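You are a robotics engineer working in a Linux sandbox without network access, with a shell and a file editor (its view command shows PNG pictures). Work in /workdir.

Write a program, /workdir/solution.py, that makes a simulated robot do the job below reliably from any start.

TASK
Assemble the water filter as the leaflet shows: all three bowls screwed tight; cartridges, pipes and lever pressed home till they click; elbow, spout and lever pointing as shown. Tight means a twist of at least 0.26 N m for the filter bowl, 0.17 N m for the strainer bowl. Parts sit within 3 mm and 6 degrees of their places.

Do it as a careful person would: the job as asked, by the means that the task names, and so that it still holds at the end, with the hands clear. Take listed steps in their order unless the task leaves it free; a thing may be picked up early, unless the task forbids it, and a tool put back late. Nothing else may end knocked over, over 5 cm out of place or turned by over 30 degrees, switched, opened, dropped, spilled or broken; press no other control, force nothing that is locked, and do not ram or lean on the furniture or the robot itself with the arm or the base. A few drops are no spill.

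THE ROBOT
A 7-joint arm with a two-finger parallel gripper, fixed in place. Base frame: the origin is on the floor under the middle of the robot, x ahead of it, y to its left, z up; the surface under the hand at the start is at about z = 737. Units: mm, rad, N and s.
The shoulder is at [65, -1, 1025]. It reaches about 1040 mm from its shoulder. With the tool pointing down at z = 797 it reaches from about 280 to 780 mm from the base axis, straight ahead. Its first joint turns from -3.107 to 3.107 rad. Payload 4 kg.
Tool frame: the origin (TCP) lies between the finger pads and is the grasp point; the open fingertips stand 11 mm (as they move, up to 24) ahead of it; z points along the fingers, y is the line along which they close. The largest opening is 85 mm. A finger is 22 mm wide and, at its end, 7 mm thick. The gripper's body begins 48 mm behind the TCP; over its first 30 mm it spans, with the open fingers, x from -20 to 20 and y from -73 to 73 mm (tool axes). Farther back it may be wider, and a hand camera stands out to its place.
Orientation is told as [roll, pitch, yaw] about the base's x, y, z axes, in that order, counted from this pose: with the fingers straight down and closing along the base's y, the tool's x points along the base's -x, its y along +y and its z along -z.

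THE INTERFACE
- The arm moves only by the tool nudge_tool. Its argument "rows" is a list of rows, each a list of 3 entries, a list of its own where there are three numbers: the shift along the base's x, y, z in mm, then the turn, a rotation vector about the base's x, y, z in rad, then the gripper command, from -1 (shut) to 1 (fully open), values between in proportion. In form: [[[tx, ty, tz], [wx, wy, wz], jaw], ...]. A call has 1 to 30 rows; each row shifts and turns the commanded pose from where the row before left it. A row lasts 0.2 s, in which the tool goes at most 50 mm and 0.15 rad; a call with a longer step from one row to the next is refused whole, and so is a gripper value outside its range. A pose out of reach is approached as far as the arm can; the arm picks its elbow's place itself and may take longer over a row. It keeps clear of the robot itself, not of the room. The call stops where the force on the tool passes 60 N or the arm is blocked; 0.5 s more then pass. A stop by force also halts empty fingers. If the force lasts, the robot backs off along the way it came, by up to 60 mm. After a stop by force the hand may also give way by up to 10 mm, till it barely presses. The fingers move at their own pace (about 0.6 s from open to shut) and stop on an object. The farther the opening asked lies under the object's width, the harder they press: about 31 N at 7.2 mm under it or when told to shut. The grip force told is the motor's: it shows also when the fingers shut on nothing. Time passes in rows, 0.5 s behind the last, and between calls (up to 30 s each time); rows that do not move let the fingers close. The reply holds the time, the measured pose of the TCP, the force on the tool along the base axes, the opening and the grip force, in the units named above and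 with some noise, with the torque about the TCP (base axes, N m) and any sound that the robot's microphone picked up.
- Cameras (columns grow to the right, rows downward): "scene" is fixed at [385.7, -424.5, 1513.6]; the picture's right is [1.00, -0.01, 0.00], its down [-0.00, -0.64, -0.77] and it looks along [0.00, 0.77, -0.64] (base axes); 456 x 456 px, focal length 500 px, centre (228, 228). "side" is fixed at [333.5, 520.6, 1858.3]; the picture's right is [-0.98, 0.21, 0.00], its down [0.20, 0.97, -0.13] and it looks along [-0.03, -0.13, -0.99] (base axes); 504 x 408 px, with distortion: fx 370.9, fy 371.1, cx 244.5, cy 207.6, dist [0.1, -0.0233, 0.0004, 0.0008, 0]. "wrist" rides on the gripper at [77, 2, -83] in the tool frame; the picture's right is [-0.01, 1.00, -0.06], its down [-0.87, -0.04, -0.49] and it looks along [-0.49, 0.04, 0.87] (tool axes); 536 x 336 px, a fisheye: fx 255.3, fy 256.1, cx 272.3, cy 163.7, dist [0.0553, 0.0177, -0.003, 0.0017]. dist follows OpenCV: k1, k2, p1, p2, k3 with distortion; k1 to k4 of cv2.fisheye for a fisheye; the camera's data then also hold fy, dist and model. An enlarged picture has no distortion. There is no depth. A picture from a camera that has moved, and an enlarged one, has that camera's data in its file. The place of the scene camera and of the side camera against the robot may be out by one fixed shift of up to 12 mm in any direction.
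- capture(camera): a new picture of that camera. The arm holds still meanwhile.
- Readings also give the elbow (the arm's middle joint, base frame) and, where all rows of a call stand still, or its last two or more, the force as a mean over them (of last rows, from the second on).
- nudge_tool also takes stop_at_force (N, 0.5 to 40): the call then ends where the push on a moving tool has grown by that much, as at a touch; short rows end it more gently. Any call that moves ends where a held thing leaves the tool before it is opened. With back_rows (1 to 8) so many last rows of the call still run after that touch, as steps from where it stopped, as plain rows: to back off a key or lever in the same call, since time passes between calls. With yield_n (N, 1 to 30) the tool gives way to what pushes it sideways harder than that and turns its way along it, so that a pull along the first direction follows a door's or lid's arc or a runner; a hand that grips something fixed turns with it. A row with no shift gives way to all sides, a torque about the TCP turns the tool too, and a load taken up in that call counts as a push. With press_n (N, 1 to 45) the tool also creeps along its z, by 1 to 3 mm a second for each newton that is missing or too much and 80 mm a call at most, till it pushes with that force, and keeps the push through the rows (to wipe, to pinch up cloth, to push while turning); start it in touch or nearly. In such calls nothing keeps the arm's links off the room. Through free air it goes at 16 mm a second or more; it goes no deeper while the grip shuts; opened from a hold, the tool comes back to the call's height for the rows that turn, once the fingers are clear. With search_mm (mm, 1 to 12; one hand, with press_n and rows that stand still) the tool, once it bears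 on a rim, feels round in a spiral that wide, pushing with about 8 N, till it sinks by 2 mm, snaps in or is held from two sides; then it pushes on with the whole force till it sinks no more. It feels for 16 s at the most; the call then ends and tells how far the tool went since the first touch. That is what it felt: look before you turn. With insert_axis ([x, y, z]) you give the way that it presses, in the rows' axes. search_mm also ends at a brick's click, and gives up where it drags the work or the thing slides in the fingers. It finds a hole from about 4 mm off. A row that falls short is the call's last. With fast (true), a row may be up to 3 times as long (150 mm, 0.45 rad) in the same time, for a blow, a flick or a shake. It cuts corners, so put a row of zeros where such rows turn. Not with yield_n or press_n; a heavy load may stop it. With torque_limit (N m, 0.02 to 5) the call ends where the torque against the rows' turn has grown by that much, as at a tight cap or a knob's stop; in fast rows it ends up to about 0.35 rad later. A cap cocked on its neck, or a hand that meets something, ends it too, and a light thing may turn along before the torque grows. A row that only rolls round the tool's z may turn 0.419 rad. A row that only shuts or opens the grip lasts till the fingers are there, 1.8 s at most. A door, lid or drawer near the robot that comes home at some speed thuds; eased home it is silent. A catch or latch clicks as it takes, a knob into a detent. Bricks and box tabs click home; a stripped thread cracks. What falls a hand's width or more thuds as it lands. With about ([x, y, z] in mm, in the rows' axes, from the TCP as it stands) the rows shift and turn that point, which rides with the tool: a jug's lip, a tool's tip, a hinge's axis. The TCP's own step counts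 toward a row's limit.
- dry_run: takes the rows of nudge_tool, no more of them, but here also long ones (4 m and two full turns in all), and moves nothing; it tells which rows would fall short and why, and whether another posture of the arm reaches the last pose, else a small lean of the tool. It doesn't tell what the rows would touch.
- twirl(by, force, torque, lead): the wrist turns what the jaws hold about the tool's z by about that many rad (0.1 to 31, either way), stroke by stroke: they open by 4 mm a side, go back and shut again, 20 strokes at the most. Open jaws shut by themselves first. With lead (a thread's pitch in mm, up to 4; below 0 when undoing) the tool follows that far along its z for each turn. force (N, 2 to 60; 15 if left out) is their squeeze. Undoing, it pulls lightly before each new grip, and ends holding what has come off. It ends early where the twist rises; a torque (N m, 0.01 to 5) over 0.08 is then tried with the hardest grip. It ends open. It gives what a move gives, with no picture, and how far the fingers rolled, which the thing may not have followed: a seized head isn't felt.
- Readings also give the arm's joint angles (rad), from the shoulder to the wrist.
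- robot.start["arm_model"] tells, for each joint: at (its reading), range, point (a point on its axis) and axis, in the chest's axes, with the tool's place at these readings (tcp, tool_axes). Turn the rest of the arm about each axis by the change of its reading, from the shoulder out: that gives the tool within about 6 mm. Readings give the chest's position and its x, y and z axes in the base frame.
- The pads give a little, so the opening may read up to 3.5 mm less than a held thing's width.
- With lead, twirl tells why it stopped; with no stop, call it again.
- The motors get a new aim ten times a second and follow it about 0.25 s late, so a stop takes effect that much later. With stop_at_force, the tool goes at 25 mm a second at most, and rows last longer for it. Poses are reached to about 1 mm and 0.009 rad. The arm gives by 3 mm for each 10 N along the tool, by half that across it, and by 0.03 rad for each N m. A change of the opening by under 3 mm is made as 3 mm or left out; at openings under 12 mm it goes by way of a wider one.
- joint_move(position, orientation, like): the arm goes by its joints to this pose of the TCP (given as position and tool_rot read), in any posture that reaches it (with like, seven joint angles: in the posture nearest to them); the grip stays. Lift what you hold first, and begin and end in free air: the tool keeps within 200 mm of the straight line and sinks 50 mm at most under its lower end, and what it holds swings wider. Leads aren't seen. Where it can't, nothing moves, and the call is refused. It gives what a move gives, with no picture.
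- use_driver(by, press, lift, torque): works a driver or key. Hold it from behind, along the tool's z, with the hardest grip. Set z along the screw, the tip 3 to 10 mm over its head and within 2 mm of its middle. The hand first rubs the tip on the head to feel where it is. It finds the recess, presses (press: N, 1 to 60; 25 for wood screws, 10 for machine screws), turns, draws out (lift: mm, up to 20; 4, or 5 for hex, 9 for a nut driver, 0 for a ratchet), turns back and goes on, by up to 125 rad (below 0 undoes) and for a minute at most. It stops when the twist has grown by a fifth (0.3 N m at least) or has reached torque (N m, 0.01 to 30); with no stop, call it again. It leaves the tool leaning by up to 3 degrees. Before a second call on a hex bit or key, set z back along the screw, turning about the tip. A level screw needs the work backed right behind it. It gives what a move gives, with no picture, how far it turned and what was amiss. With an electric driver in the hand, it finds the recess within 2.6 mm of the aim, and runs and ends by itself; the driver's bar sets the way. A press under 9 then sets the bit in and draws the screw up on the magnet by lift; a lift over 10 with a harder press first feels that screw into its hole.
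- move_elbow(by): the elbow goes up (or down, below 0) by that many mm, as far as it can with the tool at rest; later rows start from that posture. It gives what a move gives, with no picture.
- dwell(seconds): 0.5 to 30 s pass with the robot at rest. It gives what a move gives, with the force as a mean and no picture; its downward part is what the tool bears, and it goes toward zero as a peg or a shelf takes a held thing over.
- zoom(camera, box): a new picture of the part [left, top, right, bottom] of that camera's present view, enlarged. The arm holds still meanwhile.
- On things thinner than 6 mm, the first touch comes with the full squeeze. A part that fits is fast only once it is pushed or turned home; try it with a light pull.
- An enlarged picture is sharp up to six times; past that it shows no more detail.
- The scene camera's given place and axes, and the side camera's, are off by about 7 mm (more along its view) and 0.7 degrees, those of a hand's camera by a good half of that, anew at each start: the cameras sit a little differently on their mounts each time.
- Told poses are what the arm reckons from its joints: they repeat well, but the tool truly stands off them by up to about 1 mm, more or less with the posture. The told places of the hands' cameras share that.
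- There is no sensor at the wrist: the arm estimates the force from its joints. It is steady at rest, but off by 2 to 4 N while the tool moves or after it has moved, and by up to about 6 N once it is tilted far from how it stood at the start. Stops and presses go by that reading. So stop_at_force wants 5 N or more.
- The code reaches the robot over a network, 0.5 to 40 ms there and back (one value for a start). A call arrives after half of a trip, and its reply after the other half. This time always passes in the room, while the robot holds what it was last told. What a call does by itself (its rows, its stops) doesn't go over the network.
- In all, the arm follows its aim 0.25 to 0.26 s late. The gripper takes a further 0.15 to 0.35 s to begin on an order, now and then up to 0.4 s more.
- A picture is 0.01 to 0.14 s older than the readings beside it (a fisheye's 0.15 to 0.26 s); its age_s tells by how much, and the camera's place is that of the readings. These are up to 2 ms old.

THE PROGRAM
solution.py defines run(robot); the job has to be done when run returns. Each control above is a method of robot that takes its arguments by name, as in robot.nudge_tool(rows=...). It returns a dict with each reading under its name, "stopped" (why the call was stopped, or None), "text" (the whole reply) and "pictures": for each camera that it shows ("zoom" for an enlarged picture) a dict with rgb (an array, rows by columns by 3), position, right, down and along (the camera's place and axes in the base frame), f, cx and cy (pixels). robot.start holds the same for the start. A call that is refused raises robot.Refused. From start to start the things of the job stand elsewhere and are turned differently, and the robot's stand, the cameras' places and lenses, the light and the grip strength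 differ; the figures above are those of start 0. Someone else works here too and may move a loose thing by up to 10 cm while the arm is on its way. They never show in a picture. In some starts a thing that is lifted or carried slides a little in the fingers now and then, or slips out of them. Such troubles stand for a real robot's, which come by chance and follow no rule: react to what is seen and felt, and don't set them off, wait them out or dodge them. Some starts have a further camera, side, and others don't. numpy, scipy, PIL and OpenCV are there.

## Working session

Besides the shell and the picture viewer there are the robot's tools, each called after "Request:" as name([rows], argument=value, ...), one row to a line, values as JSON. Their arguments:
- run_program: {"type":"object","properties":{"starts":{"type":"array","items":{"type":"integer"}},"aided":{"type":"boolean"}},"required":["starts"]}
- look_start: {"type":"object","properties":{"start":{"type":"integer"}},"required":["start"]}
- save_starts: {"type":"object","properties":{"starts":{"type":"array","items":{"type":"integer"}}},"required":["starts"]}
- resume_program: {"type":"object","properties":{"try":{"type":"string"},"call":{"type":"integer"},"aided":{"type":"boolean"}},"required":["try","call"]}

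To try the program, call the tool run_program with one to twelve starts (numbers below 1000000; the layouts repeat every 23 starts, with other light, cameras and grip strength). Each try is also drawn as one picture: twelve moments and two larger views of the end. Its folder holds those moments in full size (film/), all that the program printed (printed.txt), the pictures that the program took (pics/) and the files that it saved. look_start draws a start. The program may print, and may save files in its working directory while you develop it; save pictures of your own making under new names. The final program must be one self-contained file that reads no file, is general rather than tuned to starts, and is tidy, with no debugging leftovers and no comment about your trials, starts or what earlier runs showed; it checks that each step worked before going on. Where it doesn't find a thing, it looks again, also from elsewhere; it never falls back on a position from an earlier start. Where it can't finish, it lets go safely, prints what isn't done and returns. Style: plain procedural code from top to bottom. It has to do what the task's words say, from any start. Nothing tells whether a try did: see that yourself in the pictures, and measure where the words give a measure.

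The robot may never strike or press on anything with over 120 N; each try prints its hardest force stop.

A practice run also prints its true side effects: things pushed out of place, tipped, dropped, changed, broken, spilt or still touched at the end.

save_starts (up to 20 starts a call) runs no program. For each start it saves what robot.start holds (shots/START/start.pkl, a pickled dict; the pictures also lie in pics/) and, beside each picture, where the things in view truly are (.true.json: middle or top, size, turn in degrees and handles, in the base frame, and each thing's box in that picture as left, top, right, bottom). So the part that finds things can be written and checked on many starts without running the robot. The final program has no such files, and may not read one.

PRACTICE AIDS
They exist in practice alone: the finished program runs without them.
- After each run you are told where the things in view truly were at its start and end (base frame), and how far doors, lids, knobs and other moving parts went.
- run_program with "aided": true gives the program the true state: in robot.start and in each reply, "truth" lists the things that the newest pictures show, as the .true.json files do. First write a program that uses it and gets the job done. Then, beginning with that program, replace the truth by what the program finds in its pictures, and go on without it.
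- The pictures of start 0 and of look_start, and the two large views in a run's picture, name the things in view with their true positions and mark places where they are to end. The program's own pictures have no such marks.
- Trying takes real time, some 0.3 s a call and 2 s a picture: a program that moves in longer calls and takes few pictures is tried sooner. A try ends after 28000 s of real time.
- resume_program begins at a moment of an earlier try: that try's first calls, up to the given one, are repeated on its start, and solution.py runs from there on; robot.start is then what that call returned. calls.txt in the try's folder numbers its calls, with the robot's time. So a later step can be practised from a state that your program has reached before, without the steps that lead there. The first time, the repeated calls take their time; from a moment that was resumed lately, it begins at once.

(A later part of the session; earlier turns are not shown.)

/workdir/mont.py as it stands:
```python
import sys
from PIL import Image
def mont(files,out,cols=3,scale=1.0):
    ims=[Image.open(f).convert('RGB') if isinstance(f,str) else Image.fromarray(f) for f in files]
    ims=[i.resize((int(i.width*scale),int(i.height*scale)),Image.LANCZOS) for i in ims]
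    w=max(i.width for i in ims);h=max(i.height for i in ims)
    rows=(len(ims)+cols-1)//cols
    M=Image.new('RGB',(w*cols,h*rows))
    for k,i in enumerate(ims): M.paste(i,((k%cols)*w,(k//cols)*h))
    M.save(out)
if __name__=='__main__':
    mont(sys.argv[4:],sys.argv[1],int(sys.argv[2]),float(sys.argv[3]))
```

View /workdir/tmp/a.png

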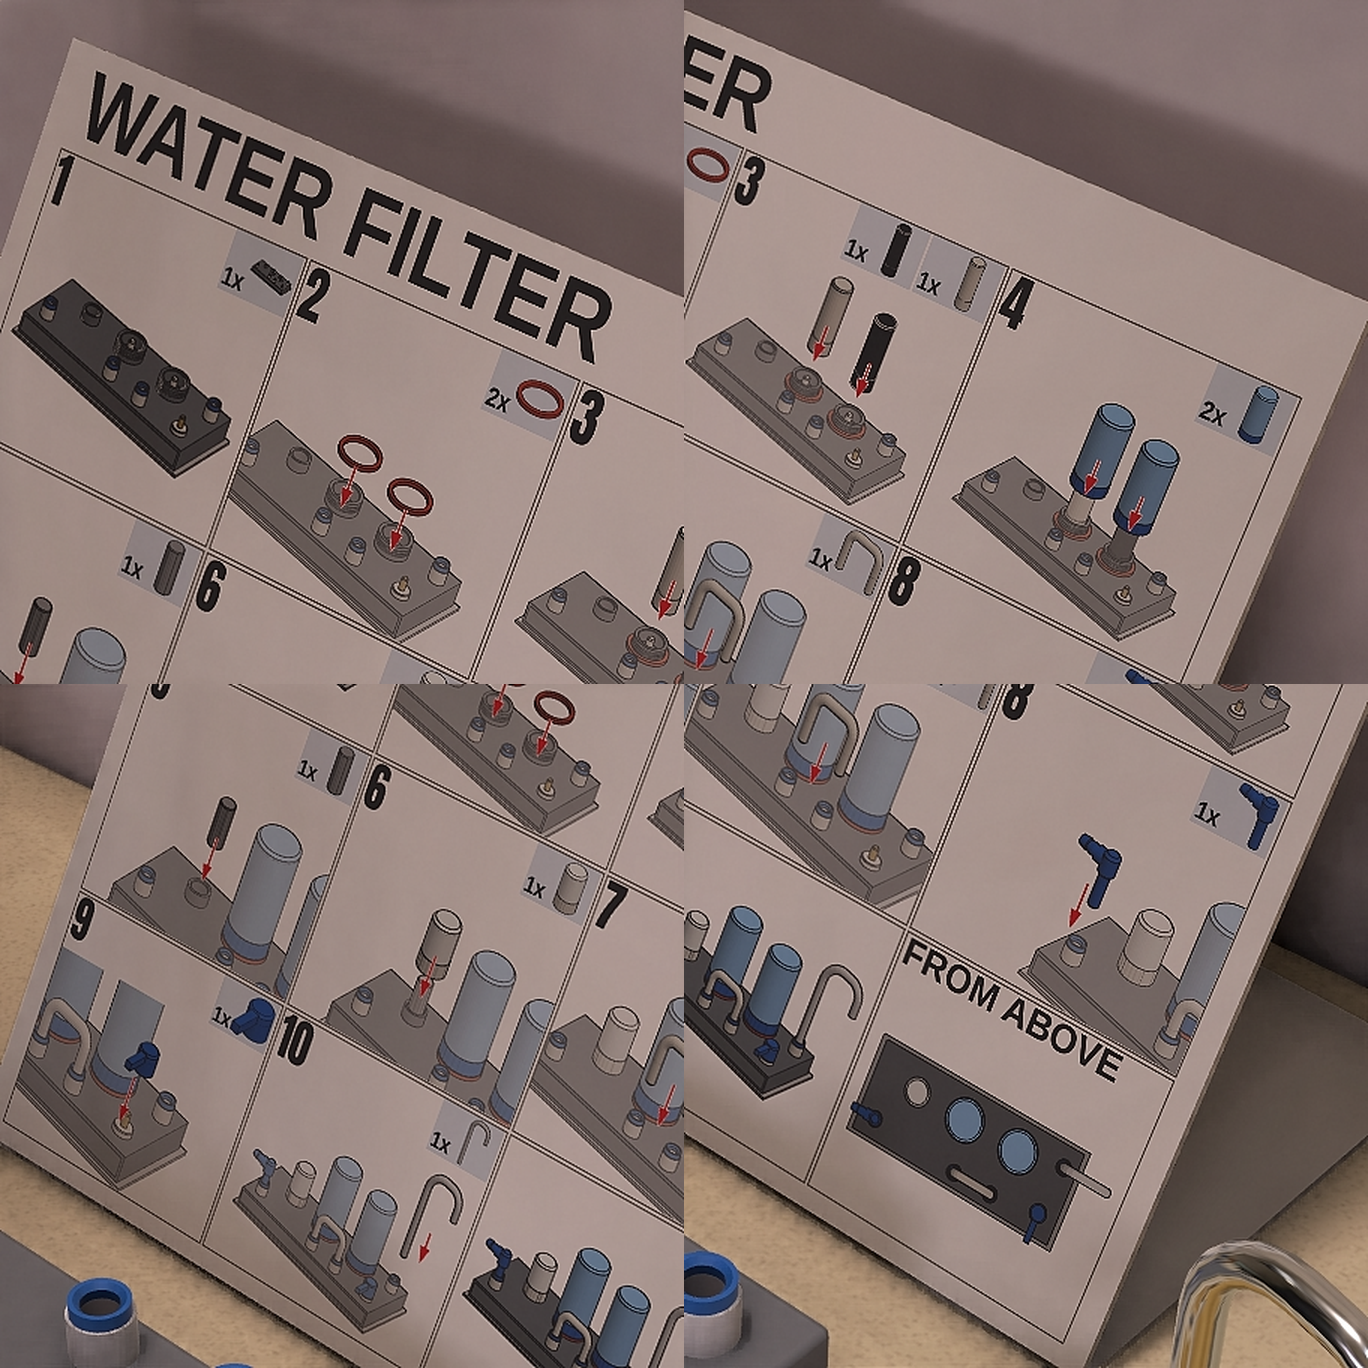

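View /workdir/tmp/b.png

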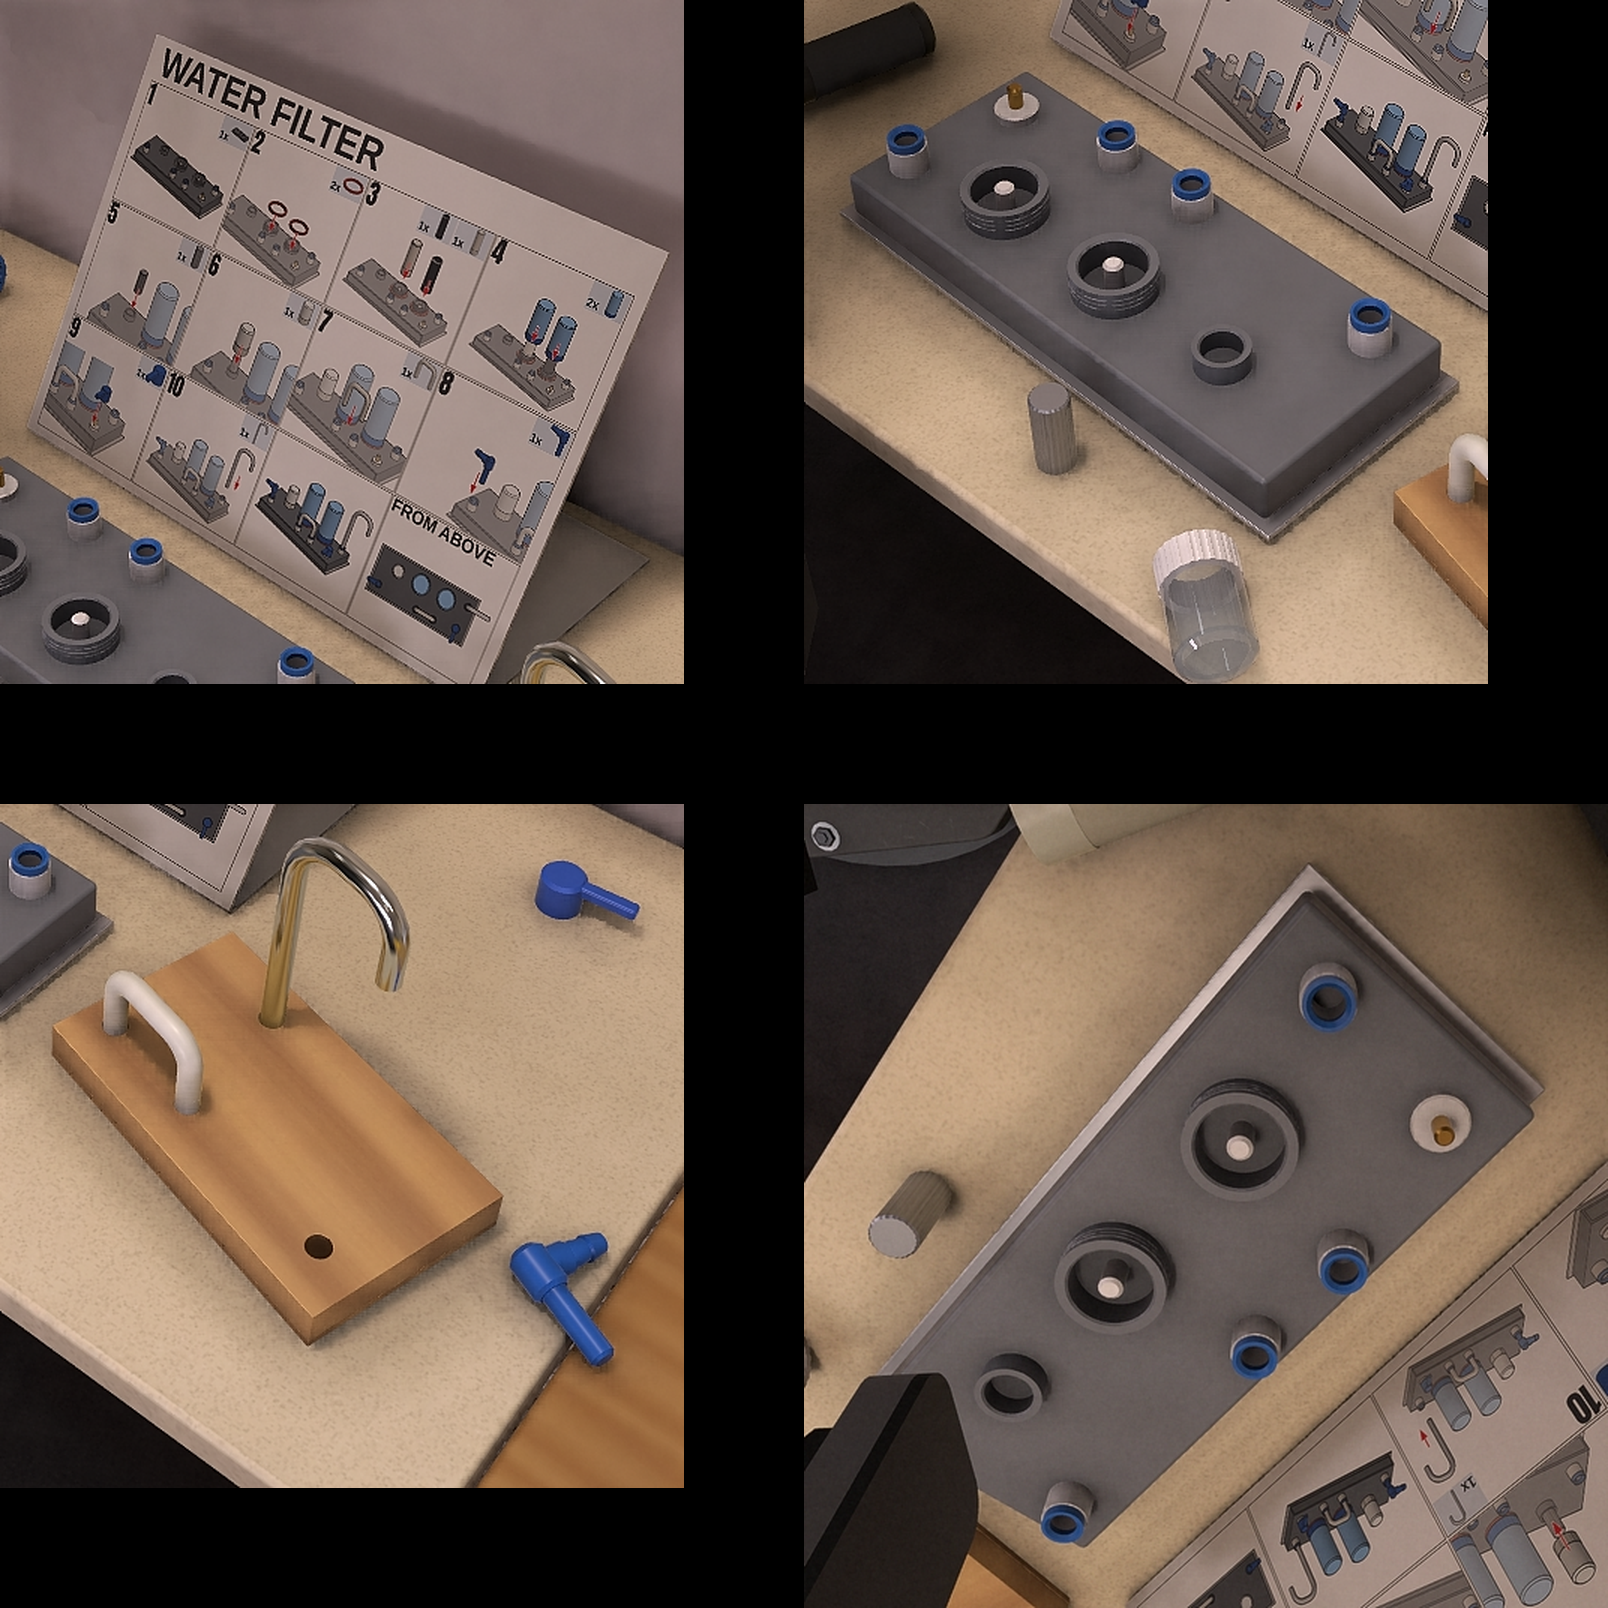

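```bash
cd /workdir; python3 - <<'EOF'
import pickle,json,numpy as np
from mont import mont
ims=[]
for s in range(12):
    d=pickle.load(open(f'shots/{s}/start.pkl','rb'))
    ims.append(d['pictures']['scene']['rgb'])
    print(s,d['position'],d['tool_rot'],d['chest position'],list(d['pictures']),d['joint angles'])
    for c,p in d['pictures'].items(): print('   ',c,p['rgb'].shape,p['position'],p['along'],p['f'],p.get('model'))
mont(ims,'tmp/a.png',4,1.0)
EOF
```

```text
0 [162.7, 430.2, 1073.1] [0.0, 0.0, 0.0] [-0.1, 0.0, 1024.7] ['scene', 'wrist', 'side'] [1.354, 0.316, 0.03, 1.391, -0.009, 1.435, 1.817]
    scene (456, 456, 3) [ 385.7 -424.5 1513.6] [ 0.0045  0.7678 -0.6407] 500.5 None
    wrist (336, 536, 3) [  86.2  431.8 1154.3] [ 0.493   0.0421 -0.8691] 255.3 fisheye
    side (408, 504, 3) [ 333.5  520.6 1858.3] [-0.0272 -0.1287 -0.9913] 370.9 radial
1 [472.0, 269.4, 1062.6] [0.0, 0.0, 0.0] [-0.1, 0.0, 1024.8] ['scene', 'wrist', 'side'] [0.389, 0.463, -0.316, 1.227, 0.14, 1.471, 2.454]
    scene (456, 456, 3) [ 785.2 -703.9 1548.3] [-0.3101  0.777  -0.5478] 611.7 None
    wrist (336, 536, 3) [ 388.6  264.1 1142.8] [ 0.5048  0.0515 -0.8617] 264.2 fisheye
    side (408, 504, 3) [ -26.   225.4 1766.6] [ 0.3299  0.1276 -0.9353] 546.0 radial
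2 [536.7, -86.0, 993.9] [0.0, 0.0, 0.0] [-0.0, -0.1, 1024.9] ['scene', 'wrist', 'side'] [0.276, 0.52, 0.738, 1.454, -0.354, 1.306, -2.653]
    scene (456, 456, 3) [-571.9  477.9 1723.2] [ 0.7452 -0.0838 -0.6615] 575.1 None
    wrist (336, 536, 3) [ 452.5  -90.1 1072.2] [ 0.3664  0.0584 -0.9286] 251.2 fisheye
    side (408, 504, 3) [ 105.8  194.6 1798.3] [ 0.3068  0.1807 -0.9344] 454.2 radial
3 [459.0, 30.8, 1100.4] [0.002, -0.002, 0.0] [0.1, -0.2, 1024.8] ['scene', 'wrist', 'side'] [-0.771, 0.614, -1.546, 1.422, 0.618, 1.676, 2.449]
    scene (456, 456, 3) [-710.3  534.1 1556.5] [ 0.8327 -0.1333 -0.5374] 626.4 None
    wrist (336, 536, 3) [ 384.    27.8 1177. ] [ 0.4851 -0.04   -0.8736] 255.6 fisheye
    side (408, 504, 3) [ 205.8  375.6 1846.7] [ 0.1882 -0.0621 -0.9802] 368.0 radial
4 [279.9, 364.3, 997.6] [-0.001, 0.002, 0.002] [0.1, -0.1, 1024.7] ['scene', 'wrist', 'side'] [1.016, 0.325, -0.012, 1.625, 0.003, 1.194, 2.114]
    scene (456, 456, 3) [ 580.4 -562.6 1934.5] [-0.0587  0.5894 -0.8057] 607.6 None
    wrist (336, 536, 3) [ 194.9  365.  1078.3] [ 0.3586 -0.043  -0.9325] 265.3 fisheye
    side (408, 504, 3) [ 262.2  -61.7 1801.2] [ 0.1702  0.2314 -0.9579] 540.6 radial
5 [446.9, 214.2, 1067.4] [0.0, 0.0, 0.002] [-0.0, 0.0, 1024.7] ['scene', 'wrist', 'side'] [0.173, 0.36, -0.487, 1.391, 0.168, 1.431, 2.485]
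    scene (456, 456, 3) [ 692.  -793.9 1761.6] [-0.1384  0.7143 -0.686 ] 626.4 None
    wrist (336, 536, 3) [ 366.4  213.4 1148.5] [ 0.3969  0.0179 -0.9177] 241.3 fisheye
    side (408, 504, 3) [ 526.3  303.7 1856.2] [-0.1711 -0.1433 -0.9748] 403.3 radial
6 [308.8, 322.3, 1059.9] [0.0, -0.002, 0.0] [0.0, -0.0, 1024.9] ['scene', 'wrist', 'side'] [0.871, 0.241, -0.052, 1.538, 0.014, 1.365, 2.218]
    scene (456, 456, 3) [ 567.1 -422.2 1471.9] [-0.0751  0.7834 -0.617 ] 495.9 None
    wrist (336, 536, 3) [ 231.8  326.2 1137.6] [ 0.4682  0.0537 -0.882 ] 253.6 fisheye
    side (408, 504, 3) [ 411.2  495.1 1876.3] [ 0.0101 -0.0726 -0.9973] 361.2 radial
7 [302.7, 346.1, 1016.1] [0.0, 0.0, 0.0] [0.0, -0.1, 1024.8] ['scene', 'wrist', 'side'] [0.949, 0.302, -0.009, 1.597, 0.003, 1.243, 2.182]
    scene (456, 456, 3) [-427.6  439.1 1490.4] [ 0.7135 -0.045  -0.6992] 483.7 None
    wrist (336, 536, 3) [ 227.3  346.8 1095.2] [ 0.3458 -0.062  -0.9362] 231.8 fisheye
    side (408, 504, 3) [ 387.2  275.9 1802.3] [-0.1284  0.0691 -0.9893] 341.0 radial
8 [338.2, 311.6, 1059.1] [0.002, 0.0, 0.0] [-0.1, -0.0, 1024.7] ['scene', 'wrist', 'side'] [0.829, 0.264, -0.01, 1.508, 0.002, 1.37, 2.302]
    scene (456, 456, 3) [ 750.  -813.4 1610.6] [-0.1914  0.8089 -0.5559] 618.1 None
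    wrist (336, 536, 3) [ 261.   314.7 1138.9] [ 0.4554  0.0642 -0.8879] 266.2 fisheye
    side (408, 504, 3) [  59.9   57.1 1847.5] [ 0.2975  0.2128 -0.9307] 507.9 radial
9 [422.5, 181.0, 1060.4] [0.0, 0.0, 0.0] [0.2, -0.0, 1024.8] ['scene', 'wrist', 'side'] [0.012, 0.288, -0.6, 1.527, 0.164, 1.377, 2.517]
    scene (456, 456, 3) [ 585.3 -651.2 1893.8] [-0.0568  0.5931 -0.8031] 626.4 None
    wrist (336, 536, 3) [ 347.4  184.6 1137.2] [ 0.394  0.015 -0.919] 241.6 fisheye
    side (408, 504, 3) [ 493.   207.1 1878. ] [-0.0214  0.0183 -0.9996] 414.5 radial
10 [434.9, 148.6, 1065.1] [0.0, 0.0, 0.0] [0.1, -0.1, 1024.8] ['scene', 'wrist', 'side'] [-0.361, 0.408, -1.086, 1.511, 0.361, 1.44, 2.405]
    scene (456, 456, 3) [-706.4  729.6 2065.4] [ 0.6184 -0.2346 -0.7501] 626.4 None
    wrist (336, 536, 3) [ 353.8  144.8 1148.4] [ 0.422  -0.0364 -0.9058] 250.5 fisheye
    side (408, 504, 3) [-242.8  252.7 1579.6] [ 0.5973  0.0212 -0.8017] 444.8 radial
11 [439.0, 203.2, 1090.5] [0.0, 0.0, 0.0] [0.0, -0.0, 1024.7] ['scene', 'wrist', 'side'] [0.131, 0.325, -0.517, 1.368, 0.159, 1.489, 2.505]
    scene (456, 456, 3) [-150.   242.3 1547.8] [ 0.642   0.0607 -0.7643] 483.6 None
    wrist (336, 536, 3) [ 354.   202.9 1173.7] [ 0.4825 -0.0105 -0.8758] 260.5 fisheye
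    side (408, 504, 3) [ 656.5  198.2 1793.2] [-0.1166 -0.0068 -0.9932] 428.5 radial
```

View /workdir/tmp/a.png

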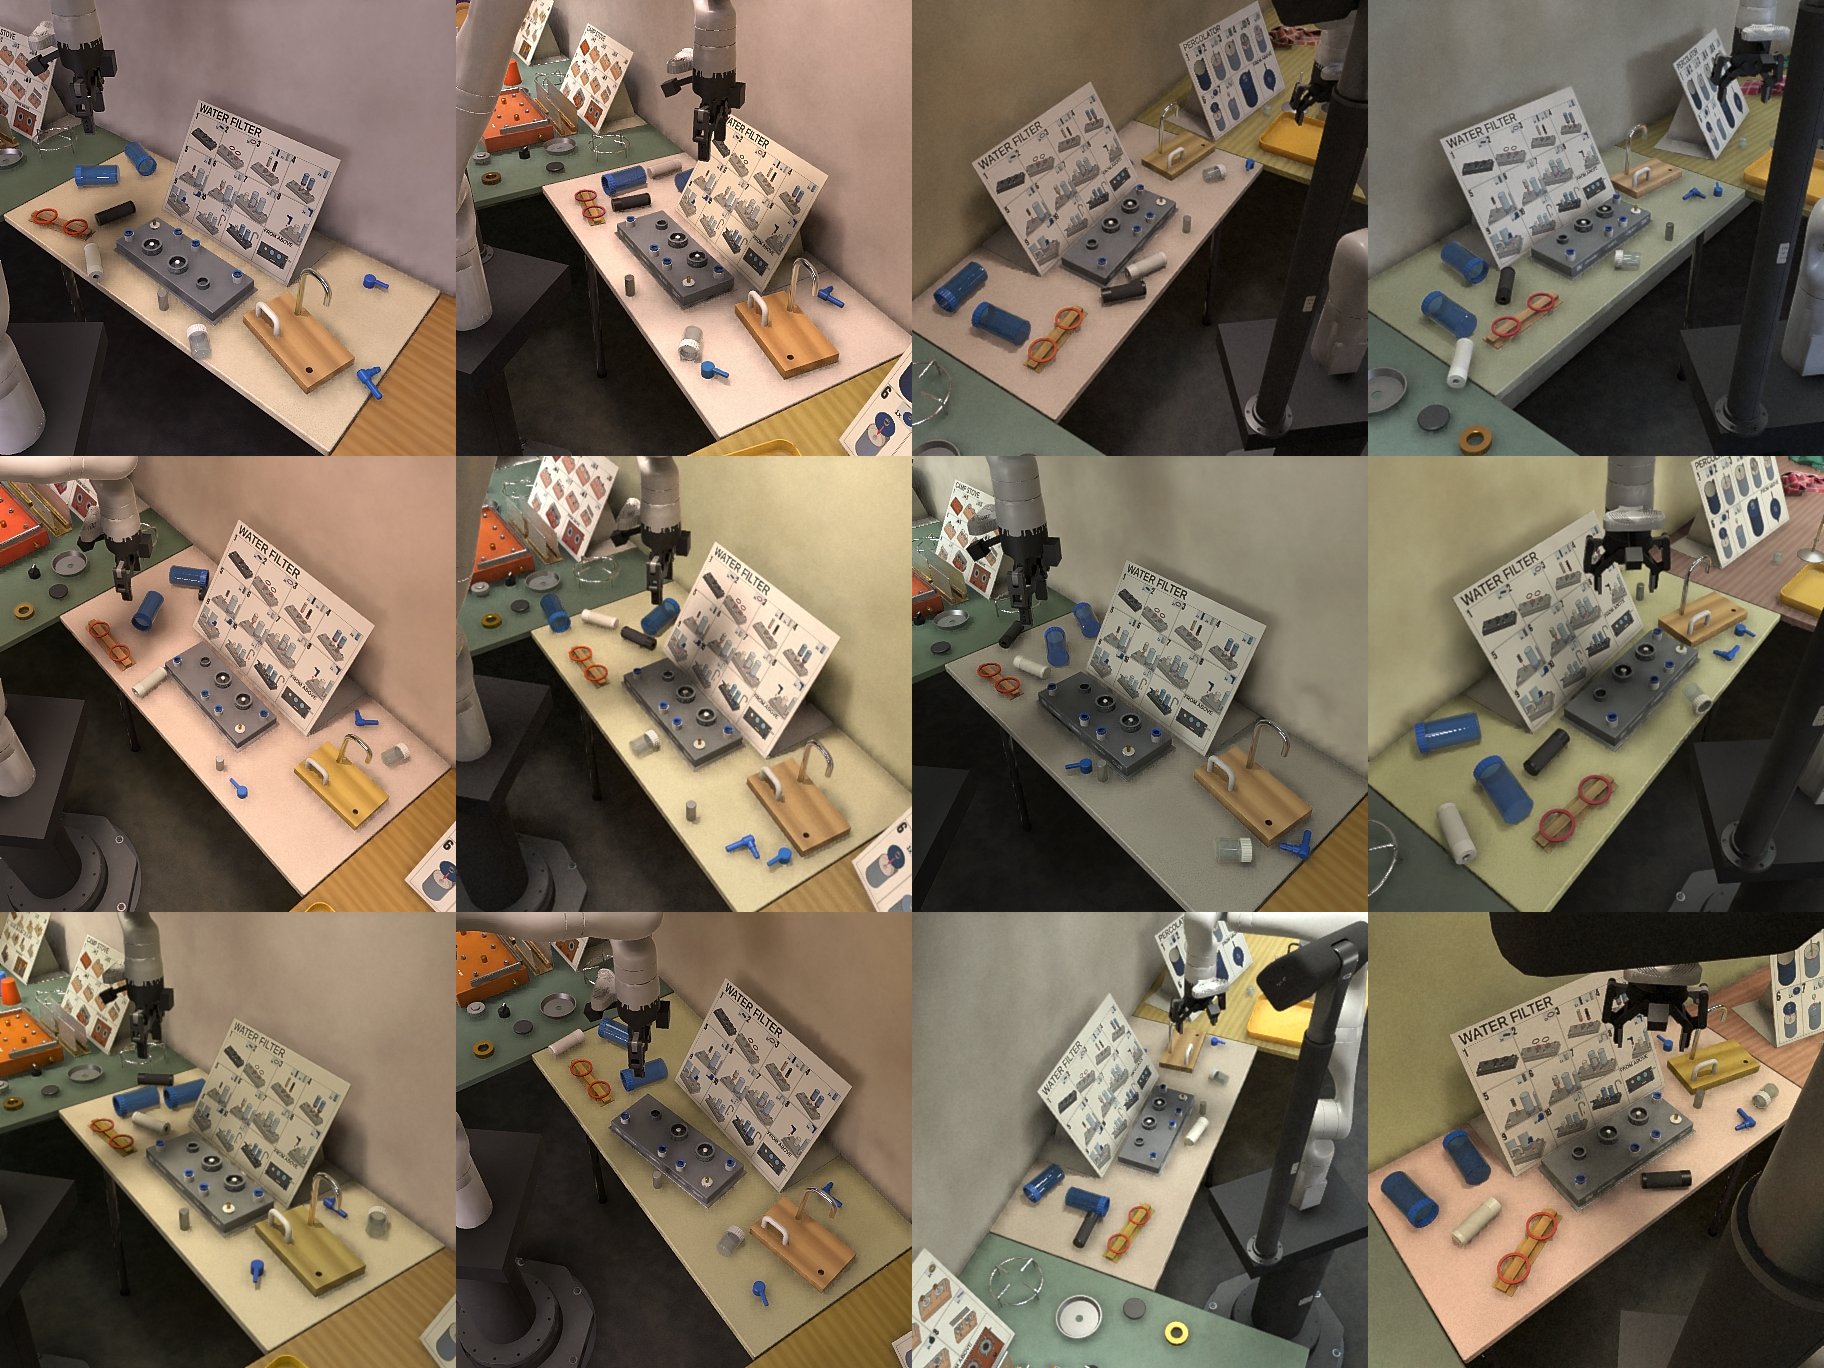

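Request:
save_starts(starts=[23,24,25,26,46,47,48,69,70,92])

```text
shots/23: start.pkl, pics/000_scene.true.json, pics/000_wrist.true.json, pics/000_side.true.json
shots/24: start.pkl, pics/000_scene.true.json, pics/000_wrist.true.json, pics/000_side.true.json
shots/25: start.pkl, pics/000_scene.true.json, pics/000_wrist.true.json, pics/000_side.true.json
shots/26: start.pkl, pics/000_scene.true.json, pics/000_wrist.true.json, pics/000_side.true.json
shots/46: start.pkl, pics/000_scene.true.json, pics/000_wrist.true.json, pics/000_side.true.json
shots/47: start.pkl, pics/000_scene.true.json, pics/000_wrist.true.json, pics/000_side.true.json
shots/48: start.pkl, pics/000_scene.true.json, pics/000_wrist.true.json, pics/000_side.true.json
shots/69: start.pkl, pics/000_scene.true.json, pics/000_wrist.true.json, pics/000_side.true.json
shots/70: start.pkl, pics/000_scene.true.json, pics/000_wrist.true.json, pics/000_side.true.json
shots/92: start.pkl, pics/000_scene.true.json, pics/000_wrist.true.json, pics/000_side.true.json
```

```bash
cd /workdir; python3 - <<'EOF'
import pickle,json,numpy as np,glob
from collections import defaultdict
T=defaultdict(list)
for s in [0,23,46,69,92,1,24,47,70,2,25,48,3,26,4,5,6,7,8,9,10,11]:
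    seen={}
    for f in glob.glob(f'shots/{s}/pics/*.true.json'):
        for t in json.load(open(f))['things']:
            seen[(t['name'],tuple(t['centre']))]=t
    for t in seen.values(): T[t['name']].append((s,t))
for n in T:
    print(n)
    if n in ('filter manifold','leaflet','inlet elbow','tap lever'):
      for s,t in T[n]: print('  ',s,[int(x) for x in t['centre']],[int(x) for x in t['size']],t['yaw'],t['tilt'],t['foot_top_z'])
    else:
      a=np.array([t['size']+[t['tilt']]+t['centre'] for s,t in T[n]]); print('  ',a.min(0),a.max(0))
EOF
```

```text
filter manifold
   0 [311, 361, 764] [323, 133, 53] 136.0 0 [737.0, 791.0]
   23 [310, 361, 764] [323, 133, 53] 136.0 0 [737.0, 791.0]
   46 [311, 361, 764] [323, 133, 53] 136.0 0 [737.0, 791.0]
   69 [311, 361, 764] [323, 133, 53] 136.0 0 [737.0, 791.0]
   92 [311, 361, 764] [323, 133, 53] 136.0 0 [737.0, 791.0]
   1 [365, 326, 759] [330, 136, 55] -39.0 0 [732.0, 786.0]
   24 [365, 326, 759] [330, 136, 55] -39.0 0 [732.0, 786.0]
   47 [365, 326, 759] [330, 136, 55] -39.0 0 [732.0, 786.0]
   70 [365, 326, 759] [330, 136, 55] -39.0 0 [732.0, 786.0]
   2 [453, 393, 771] [330, 136, 55] -40.0 0 [743.0, 798.0]
   25 [453, 393, 771] [330, 136, 55] -40.0 0 [743.0, 798.0]
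   48 [453, 393, 771] [330, 136, 55] -40.0 0 [743.0, 798.0]
   3 [492, 338, 774] [316, 130, 52] -47.0 0 [748.0, 800.0]
   26 [492, 338, 774] [316, 130, 52] -47.0 0 [748.0, 800.0]
   4 [478, 263, 760] [302, 125, 50] -47.0 0 [735.0, 785.0]
   5 [490, 183, 773] [325, 134, 54] -46.0 0 [746.0, 800.0]
   6 [400, 381, 763] [328, 135, 54] -42.0 0 [736.0, 790.0]
   7 [314, 315, 775] [337, 139, 56] -41.0 0 [747.0, 803.0]
   8 [466, 260, 773] [344, 142, 57] -42.0 0 [745.0, 802.0]
   9 [481, 197, 767] [318, 131, 53] -39.0 0 [740.0, 793.0]
   10 [406, 265, 762] [314, 129, 52] -43.0 0 [736.0, 788.0]
   11 [513, 240, 760] [333, 138, 55] -46.0 0 [732.0, 787.0]
seal ring
   [ 53.  53.   4.   0. -32. 263. 747.] [ 61.  61.   4.   0. 306. 584. 765.]
strainer gauze
   [ 18.  18.  42.   0. 279. -89. 754.] [ 21.  21.  47.   0. 664. 263. 771.]
white cartridge
   [ 31.  31.  90.  90. -16. 168. 748.] [ 35.  35. 102.  90. 353. 707. 764.]
black cartridge
   [ 31.  31.  90.  90.  94. 142. 748.] [ 35.  35. 102.  90. 434. 702. 764.]
filter bowl
   [ 52.  52. 102.  90.  54. 403. 760.] [ 59.  59. 116.  90. 441. 783. 776.]
strainer bowl
   [ 35.  35.  53.  91. 261. -90. 751.] [ 40.  40.  60.  91. 882. 278. 767.]
link pipe
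   [ 65.  11.  60.   0. 482. -10. 769.] [ 74.  13.  69.   0. 743. 233. 785.]
inlet elbow
   0 [663, 71, 744] [46, 18, 56] -153.0 85 [729.0, 758.0]
   23 [656, 74, 744] [46, 18, 56] -159.0 85 [729.0, 758.0]
   46 [664, 71, 744] [46, 18, 56] -154.0 85 [729.0, 758.0]
   69 [656, 73, 744] [46, 18, 56] -159.0 85 [729.0, 758.0]
   92 [656, 73, 744] [46, 18, 56] -159.0 85 [729.0, 758.0]
   1 [729, 321, 738] [47, 19, 58] -109.0 85 [723.0, 753.0]
   24 [731, 321, 738] [47, 19, 58] -111.0 85 [723.0, 753.0]
   47 [736, 326, 738] [47, 19, 58] -108.0 85 [723.0, 753.0]
   70 [730, 323, 738] [47, 19, 58] -107.0 85 [723.0, 753.0]
   2 [762, 362, 750] [47, 19, 58] -71.0 85 [735.0, 765.0]
   25 [763, 360, 750] [47, 19, 58] -74.0 85 [735.0, 765.0]
   48 [763, 359, 750] [47, 19, 58] -73.0 85 [735.0, 765.0]
   3 [655, 44, 754] [45, 18, 55] 38.0 85 [740.0, 769.0]
   26 [656, 47, 754] [45, 18, 55] 35.0 85 [740.0, 769.0]
   4 [823, 232, 741] [43, 17, 53] -81.0 85 [727.0, 754.0]
   5 [679, -145, 753] [47, 18, 57] 125.0 85 [738.0, 768.0]
   6 [786, 119, 742] [47, 18, 57] -18.0 85 [727.0, 757.0]
   7 [420, 86, 754] [48, 19, 59] -129.0 85 [739.0, 769.0]
   8 [768, 241, 752] [49, 19, 60] -126.0 85 [736.0, 767.0]
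   9 [833, 108, 747] [46, 18, 56] -123.0 85 [733.0, 761.0]
   10 [765, 186, 742] [45, 18, 55] 160.0 85 [728.0, 756.0]
   11 [623, -28, 739] [48, 19, 58] -62.0 85 [724.0, 754.0]
curved spout
   [ 74.  11. 149.   1. 561.   3. 812.] [ 84.  13. 169.   2. 824. 244. 834.]
tap lever
   0 [719, 301, 748] [24, 52, 21] 53.0 0 [737.0, 758.0]
   23 [719, 301, 748] [24, 52, 21] 53.0 0 [737.0, 758.0]
   46 [719, 301, 748] [24, 52, 21] 53.0 0 [737.0, 758.0]
   69 [719, 301, 748] [24, 52, 21] 53.0 0 [737.0, 758.0]
   92 [719, 301, 748] [24, 52, 21] 53.0 0 [737.0, 758.0]
   1 [567, 27, 742] [25, 54, 22] 79.0 0 [732.0, 753.0]
   24 [567, 26, 742] [25, 54, 22] 79.0 0 [732.0, 753.0]
   47 [567, 27, 742] [25, 54, 22] 79.0 0 [732.0, 753.0]
   70 [567, 27, 742] [25, 54, 22] 79.0 0 [732.0, 753.0]
   2 [688, 11, 754] [25, 54, 22] -116.0 0 [743.0, 765.0]
   25 [688, 11, 754] [25, 54, 22] -116.0 0 [743.0, 765.0]
   48 [688, 11, 754] [25, 54, 22] -116.0 0 [743.0, 765.0]
   3 [679, -27, 758] [24, 51, 21] 77.0 0 [748.0, 769.0]
   26 [679, -27, 758] [24, 51, 21] 77.0 0 [748.0, 769.0]
   4 [546, 23, 745] [23, 49, 20] -133.0 0 [735.0, 755.0]
   5 [744, -153, 757] [24, 53, 21] -44.0 0 [746.0, 768.0]
   6 [379, 244, 746] [25, 53, 22] -70.0 0 [736.0, 757.0]
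   7 [478, 28, 758] [25, 55, 22] -54.0 0 [747.0, 769.0]
   8 [628, 5, 756] [26, 56, 23] 4.0 0 [745.0, 768.0]
   9 [682, -139, 751] [24, 52, 21] 23.0 0 [740.0, 761.0]
   10 [687, -63, 746] [24, 51, 21] -49.0 0 [736.0, 756.0]
   11 [876, 145, 743] [25, 54, 22] 134.0 0 [732.0, 754.0]
seal rest
   [160.  38.  13.   0.   9. 294. 738.] [183.  43.  15.   0. 262. 520. 754.]
leaflet
   0 [454, 506, 862] [396, 182, 250] -44.0 0 [737.0, 987.0]
   23 [454, 506, 862] [396, 182, 250] -44.0 0 [737.0, 987.0]
   46 [454, 506, 862] [396, 182, 250] -44.0 0 [737.0, 987.0]
   92 [454, 506, 862] [396, 182, 250] -44.0 0 [737.0, 987.0]
   1 [495, 474, 855] [391, 179, 247] -40.0 0 [732.0, 978.0]
   70 [495, 474, 855] [391, 179, 247] -40.0 0 [732.0, 978.0]
   48 [566, 529, 876] [419, 192, 265] -40.0 0 [743.0, 1008.0]
   26 [614, 470, 883] [428, 196, 270] -47.0 0 [748.0, 1018.0]
   4 [605, 391, 870] [429, 197, 271] -45.0 0 [735.0, 1006.0]
   5 [616, 306, 881] [425, 195, 269] -46.0 0 [746.0, 1015.0]
   6 [537, 510, 864] [406, 186, 256] -42.0 0 [736.0, 992.0]
   7 [420, 474, 880] [420, 193, 265] -39.0 0 [747.0, 1013.0]
   8 [572, 423, 876] [416, 191, 263] -43.0 0 [745.0, 1008.0]
   9 [657, 316, 868] [404, 185, 255] -50.0 0 [740.0, 996.0]
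   10 [527, 394, 873] [433, 199, 274] -43.0 0 [736.0, 1010.0]
   11 [639, 363, 868] [430, 197, 271] -46.0 0 [732.0, 1004.0]
pipe rack
   [186. 108.  22.   0. 535.  57. 743.] [200. 116.  23.   0. 769. 197. 759.]
yellow tray
   [ 208.  306.   28.    0.  677. -258.  747.] [ 225.  308.   31.    0.  769. -219.  758.]
glass knob
   [  25.   25.   32.    0.  853. -167.  747.] [  25.   25.   32.    0.  853. -167.  747.]
burner cap
   [ 52.  52.  14.   0.   5. 560. 742.] [ 52.  52.  14.   0.   5. 560. 742.]
```

```bash
cd /workdir; cat > solution.py <<'EOF'
import numpy as np, cv2
from PIL import Image
def proj(p,X):
    d=X-p['position']
    z=d@p['along']
    return np.stack([p['cx']+p['f']*(d@p['right'])/z,p['cy']+p['f']*(d@p['down'])/z],-1)
def run(robot):
    L=[t for t in robot.start['truth'] if t['name']=='leaflet']
    if not L: return
    t=L[0]
    robot.nudge_tool(rows=[[[0,0,40],[0,0,0],1]]*5)
    a=np.radians(t['yaw']); u=np.array([np.cos(a),np.sin(a),0]); v=np.array([-u[1],u[0],0]); c=np.array(t['centre']); w,d,h=t['size']
    o=c-u*w/2-v*d/2-[0,0,h/2]; up=v*d*0.86+[0,0,h]
    g=np.stack(np.meshgrid(np.linspace(-.03,1.03,900),np.linspace(1.03,-.03,660)),-1)
    X=o+g[...,:1]*u*w+g[...,1:]*up
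    out=np.zeros((660,900,3),np.uint8)
    for sl in [(slice(0,330),slice(0,450)),(slice(330,660),slice(0,450)),(slice(0,330),slice(450,900)),(slice(330,660),slice(450,900))]:
        q=proj(robot.start['pictures']['scene'],X[sl]).reshape(-1,2)
        b=[int(max(0,q[:,0].min()-1)),int(max(0,q[:,1].min()-1)),int(min(456,q[:,0].max()+2)),int(min(456,q[:,1].max()+2))]
        p=robot.zoom(camera='scene',box=b)['pictures']['zoom']
        q=proj(p,X[sl]).astype(np.float32)
        out[sl]=cv2.remap(p['rgb'],q[...,0],q[...,1],cv2.INTER_LINEAR)
    Image.fromarray(out).save('leaf.png')
EOF
```

```text
(no output)
```

Request:
run_program(starts=[1,4,6,7], aided=true)

```text
start 1: the program ran to its end; ended at 2 s after 5 calls; force stops 0; side effects: none; picture: runs/004_start1/film.png
truly, at the start (base frame, mm): filter manifold middle [365.0, 326.0, 759.0], turned -39.0 degrees; seal ring middle [54.0, 495.0, 747.0], turned -48.0 degrees; seal ring middle [112.0, 430.0, 747.0], turned -48.0 degrees; strainer gauze middle [327.0, 185.0, 754.0], turned 39.0 degrees; white cartridge middle [189.0, 707.0, 748.0], turned -125.0 degrees; black cartridge middle [180.0, 505.0, 748.0], turned 42.0 degrees; filter bowl middle [122.0, 588.0, 760.0], turned 53.0 degrees; filter bowl middle [299.0, 669.0, 760.0], turned -122.0 degrees; strainer bowl middle [504.0, 75.0, 751.0], turned 100.0 degrees; link pipe middle [600.0, 189.0, 769.0], turned 134.0 degrees; inlet elbow middle [729.0, 321.0, 738.0], turned -109.0 degrees; curved spout middle [679.0, 203.0, 816.0], turned -46.0 degrees; tap lever middle [567.0, 27.0, 742.0], turned 79.0 degrees; leaflet middle [495.0, 474.0, 855.0], turned -40.0 degrees; pipe rack middle [658.0, 173.0, 743.0], turned -46.0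 degrees
truly, at the end (base frame, mm): filter manifold middle [365.0, 326.0, 759.0], turned -39.0 degrees; seal ring middle [54.0, 495.0, 747.0], turned -48.0 degrees; seal ring middle [112.0, 430.0, 747.0], turned -48.0 degrees; strainer gauze middle [327.0, 185.0, 754.0], turned 39.0 degrees; white cartridge middle [189.0, 707.0, 748.0], turned -125.0 degrees; black cartridge middle [180.0, 505.0, 748.0], turned 42.0 degrees; filter bowl middle [122.0, 588.0, 760.0], turned 53.0 degrees; filter bowl middle [299.0, 669.0, 760.0], turned -122.0 degrees; strainer bowl middle [504.0, 75.0, 751.0], turned 100.0 degrees; link pipe middle [600.0, 189.0, 769.0], turned 134.0 degrees; inlet elbow middle [729.0, 321.0, 738.0], turned -109.0 degrees; curved spout middle [679.0, 203.0, 816.0], turned -46.0 degrees; tap lever middle [567.0, 27.0, 742.0], turned 79.0 degrees

start 4: the program ran to its end; ended at 2 s after 5 calls; force stops 0; side effects: none; picture: runs/004_start4/film.png
truly, at the start (base frame, mm): filter manifold middle [478.0, 263.0, 760.0], turned -47.0 degrees; seal ring middle [150.0, 430.0, 751.0], turned -47.0 degrees; seal ring middle [217.0, 359.0, 751.0], turned -47.0 degrees; strainer gauze middle [502.0, 72.0, 756.0], turned -40.0 degrees; white cartridge middle [309.0, 278.0, 750.0], turned 52.0 degrees; black cartridge middle [433.0, 579.0, 750.0], turned -180.0 degrees; filter bowl middle [266.0, 499.0, 761.0], turned 78.0 degrees; filter bowl middle [354.0, 633.0, 761.0], turned 174.0 degrees; strainer bowl middle [882.0, 134.0, 752.0], turned -145.0 degrees; link pipe middle [710.0, 66.0, 769.0], turned 137.0 degrees; inlet elbow middle [823.0, 232.0, 741.0], turned -81.0 degrees; curved spout middle [783.0, 82.0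, 812.0], turned -43.0 degrees; tap lever middle [546.0, 23.0, 745.0], turned -133.0 degrees; seal rest middle [184.0, 394.0, 742.0], turned -47.0 degrees; leaflet middle [605.0, 391.0, 870.0], turned -45.0 degrees; burner cap middle [5.0, 560.0, 742.0], turned -84.0 degrees
truly, at the end (base frame, mm): filter manifold middle [478.0, 263.0, 760.0], turned -47.0 degrees; seal ring middle [150.0, 430.0, 751.0], turned -47.0 degrees; seal ring middle [217.0, 359.0, 751.0], turned -47.0 degrees; strainer gauze middle [502.0, 72.0, 756.0], turned -40.0 degrees; white cartridge middle [309.0, 278.0, 750.0], turned 52.0 degrees; black cartridge middle [433.0, 579.0, 750.0], turned -180.0 degrees; filter bowl middle [266.0, 499.0, 761.0], turned 78.0 degrees; filter bowl middle [354.0, 633.0, 761.0], turned 174.0 degrees; strainer bowl middle [882.0, 134.0, 752.0], turned -145.0 degrees; link pipe middle [710.0, 66.0, 769.0], turned 137.0 degrees; inlet elbow middle [823.0, 232.0, 741.0], turned -81.0 degrees; curved spout middle [783.0, 82.0, 812.0], turned -43.0 degrees; tap lever middle [546.0, 23.0, 745.0], turned -133.0 degrees

start 6: the program ran to its end; ended at 2 s after 5 calls; force stops 0; side effects: none; picture: runs/004_start6/film.png
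truly, at the start (base frame, mm): filter manifold middle [400.0, 381.0, 763.0], turned -42.0 degrees; seal ring middle [90.0, 534.0, 752.0], turned -40.0 degrees; seal ring middle [155.0, 479.0, 752.0], turned -40.0 degrees; strainer gauze middle [429.0, 228.0, 758.0], turned -143.0 degrees; white cartridge middle [194.0, 556.0, 752.0], turned 153.0 degrees; black cartridge middle [94.0, 702.0, 752.0], turned -97.0 degrees; filter bowl middle [290.0, 779.0, 764.0], turned -65.0 degrees; filter bowl middle [237.0, 637.0, 764.0], turned -71.0 degrees; strainer bowl middle [674.0, 83.0, 755.0], turned -175.0 degrees; link pipe middle [656.0, 233.0, 772.0], turned 132.0 degrees; inlet elbow middle [786.0, 119.0, 742.0], turned -18.0 degrees; curved spout middle [736.0, 244.0, 820.0], turned -48.0 degrees; tap lever middle [379.0, 244.0, 746.0], turned -70.0 degrees; leaflet middle [537.0, 510.0, 864.0], turned -42.0 degrees; seal rest middle [123.0, 507.0, 743.0], turned -40.0 degrees
truly, at the end (base frame, mm): filter manifold middle [400.0, 381.0, 763.0], turned -42.0 degrees; seal ring middle [90.0, 534.0, 752.0], turned -40.0 degrees; seal ring middle [155.0, 479.0, 752.0], turned -40.0 degrees; strainer gauze middle [429.0, 228.0, 758.0], turned -143.0 degrees; white cartridge middle [194.0, 556.0, 752.0], turned 153.0 degrees; black cartridge middle [94.0, 702.0, 752.0], turned -97.0 degrees; filter bowl middle [290.0, 779.0, 764.0], turned -65.0 degrees; filter bowl middle [237.0, 637.0, 764.0], turned -71.0 degrees; strainer bowl middle [674.0, 83.0, 755.0], turned -175.0 degrees; link pipe middle [656.0, 233.0, 772.0], turned 132.0 degrees; inlet elbow middle [786.0, 119.0, 742.0], turned -18.0 degrees; curved spout middle [736.0, 244.0, 820.0], turned -48.0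 degrees; tap lever middle [379.0, 244.0, 746.0], turned -70.0 degrees

start 7: the program ran to its end; ended at 2 s after 5 calls; force stops 0; side effects: none; picture: runs/004_start7/film.png
truly, at the start (base frame, mm): filter manifold middle [314.0, 315.0, 775.0], turned -41.0 degrees; seal ring middle [-12.0, 481.0, 763.0], turned -46.0 degrees; seal ring middle [53.0, 415.0, 763.0], turned -46.0 degrees; strainer gauze middle [652.0, 263.0, 771.0], turned 45.0 degrees; white cartridge middle [-16.0, 647.0, 764.0], turned -152.0 degrees; black cartridge middle [139.0, 501.0, 764.0], turned -38.0 degrees; filter bowl middle [190.0, 687.0, 776.0], turned -76.0 degrees; filter bowl middle [54.0, 573.0, 776.0], turned -147.0 degrees; strainer bowl middle [261.0, 193.0, 767.0], turned 21.0 degrees; link pipe middle [485.0, 143.0, 785.0], turned 124.0 degrees; inlet elbow middle [420.0, 86.0, 754.0], turned -129.0 degrees; curved spout middle [567.0, 143.0, 834.0], turned -56.0 degrees; tap lever middle [478.0, 28.0, 758.0], turned -54.0 degrees; leaflet middle [420.0, 474.0, 880.0], turned -39.0 degrees; seal rest middle [21.0, 448.0, 754.0], turned -46.0 degrees; pipe rack middle [540.0, 117.0, 759.0], turned -56.0 degrees
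truly, at the end (base frame, mm): filter manifold middle [314.0, 315.0, 775.0], turned -41.0 degrees; seal ring middle [-12.0, 481.0, 763.0], turned -46.0 degrees; seal ring middle [53.0, 415.0, 763.0], turned -46.0 degrees; strainer gauze middle [652.0, 263.0, 771.0], turned 45.0 degrees; white cartridge middle [-16.0, 647.0, 764.0], turned -152.0 degrees; black cartridge middle [139.0, 501.0, 764.0], turned -38.0 degrees; filter bowl middle [190.0, 687.0, 776.0], turned -76.0 degrees; filter bowl middle [54.0, 573.0, 776.0], turned -147.0 degrees; strainer bowl middle [261.0, 193.0, 767.0], turned 21.0 degrees; link pipe middle [485.0, 143.0, 785.0], turned 124.0 degrees; inlet elbow middle [420.0, 86.0, 754.0], turned -129.0 degrees; curved spout middle [567.0, 143.0, 834.0], turned -56.0 degrees; tap lever middle [478.0, 28.0, 758.0], turned -54.0 degrees; leaflet middle [420.0, 474.0, 880.0], turned -39.0 degrees
```

```bash
cd /workdir; python3 mont.py tmp/a.png 2 1 runs/004_start*/leaf.png
```

```text
(no output)
```

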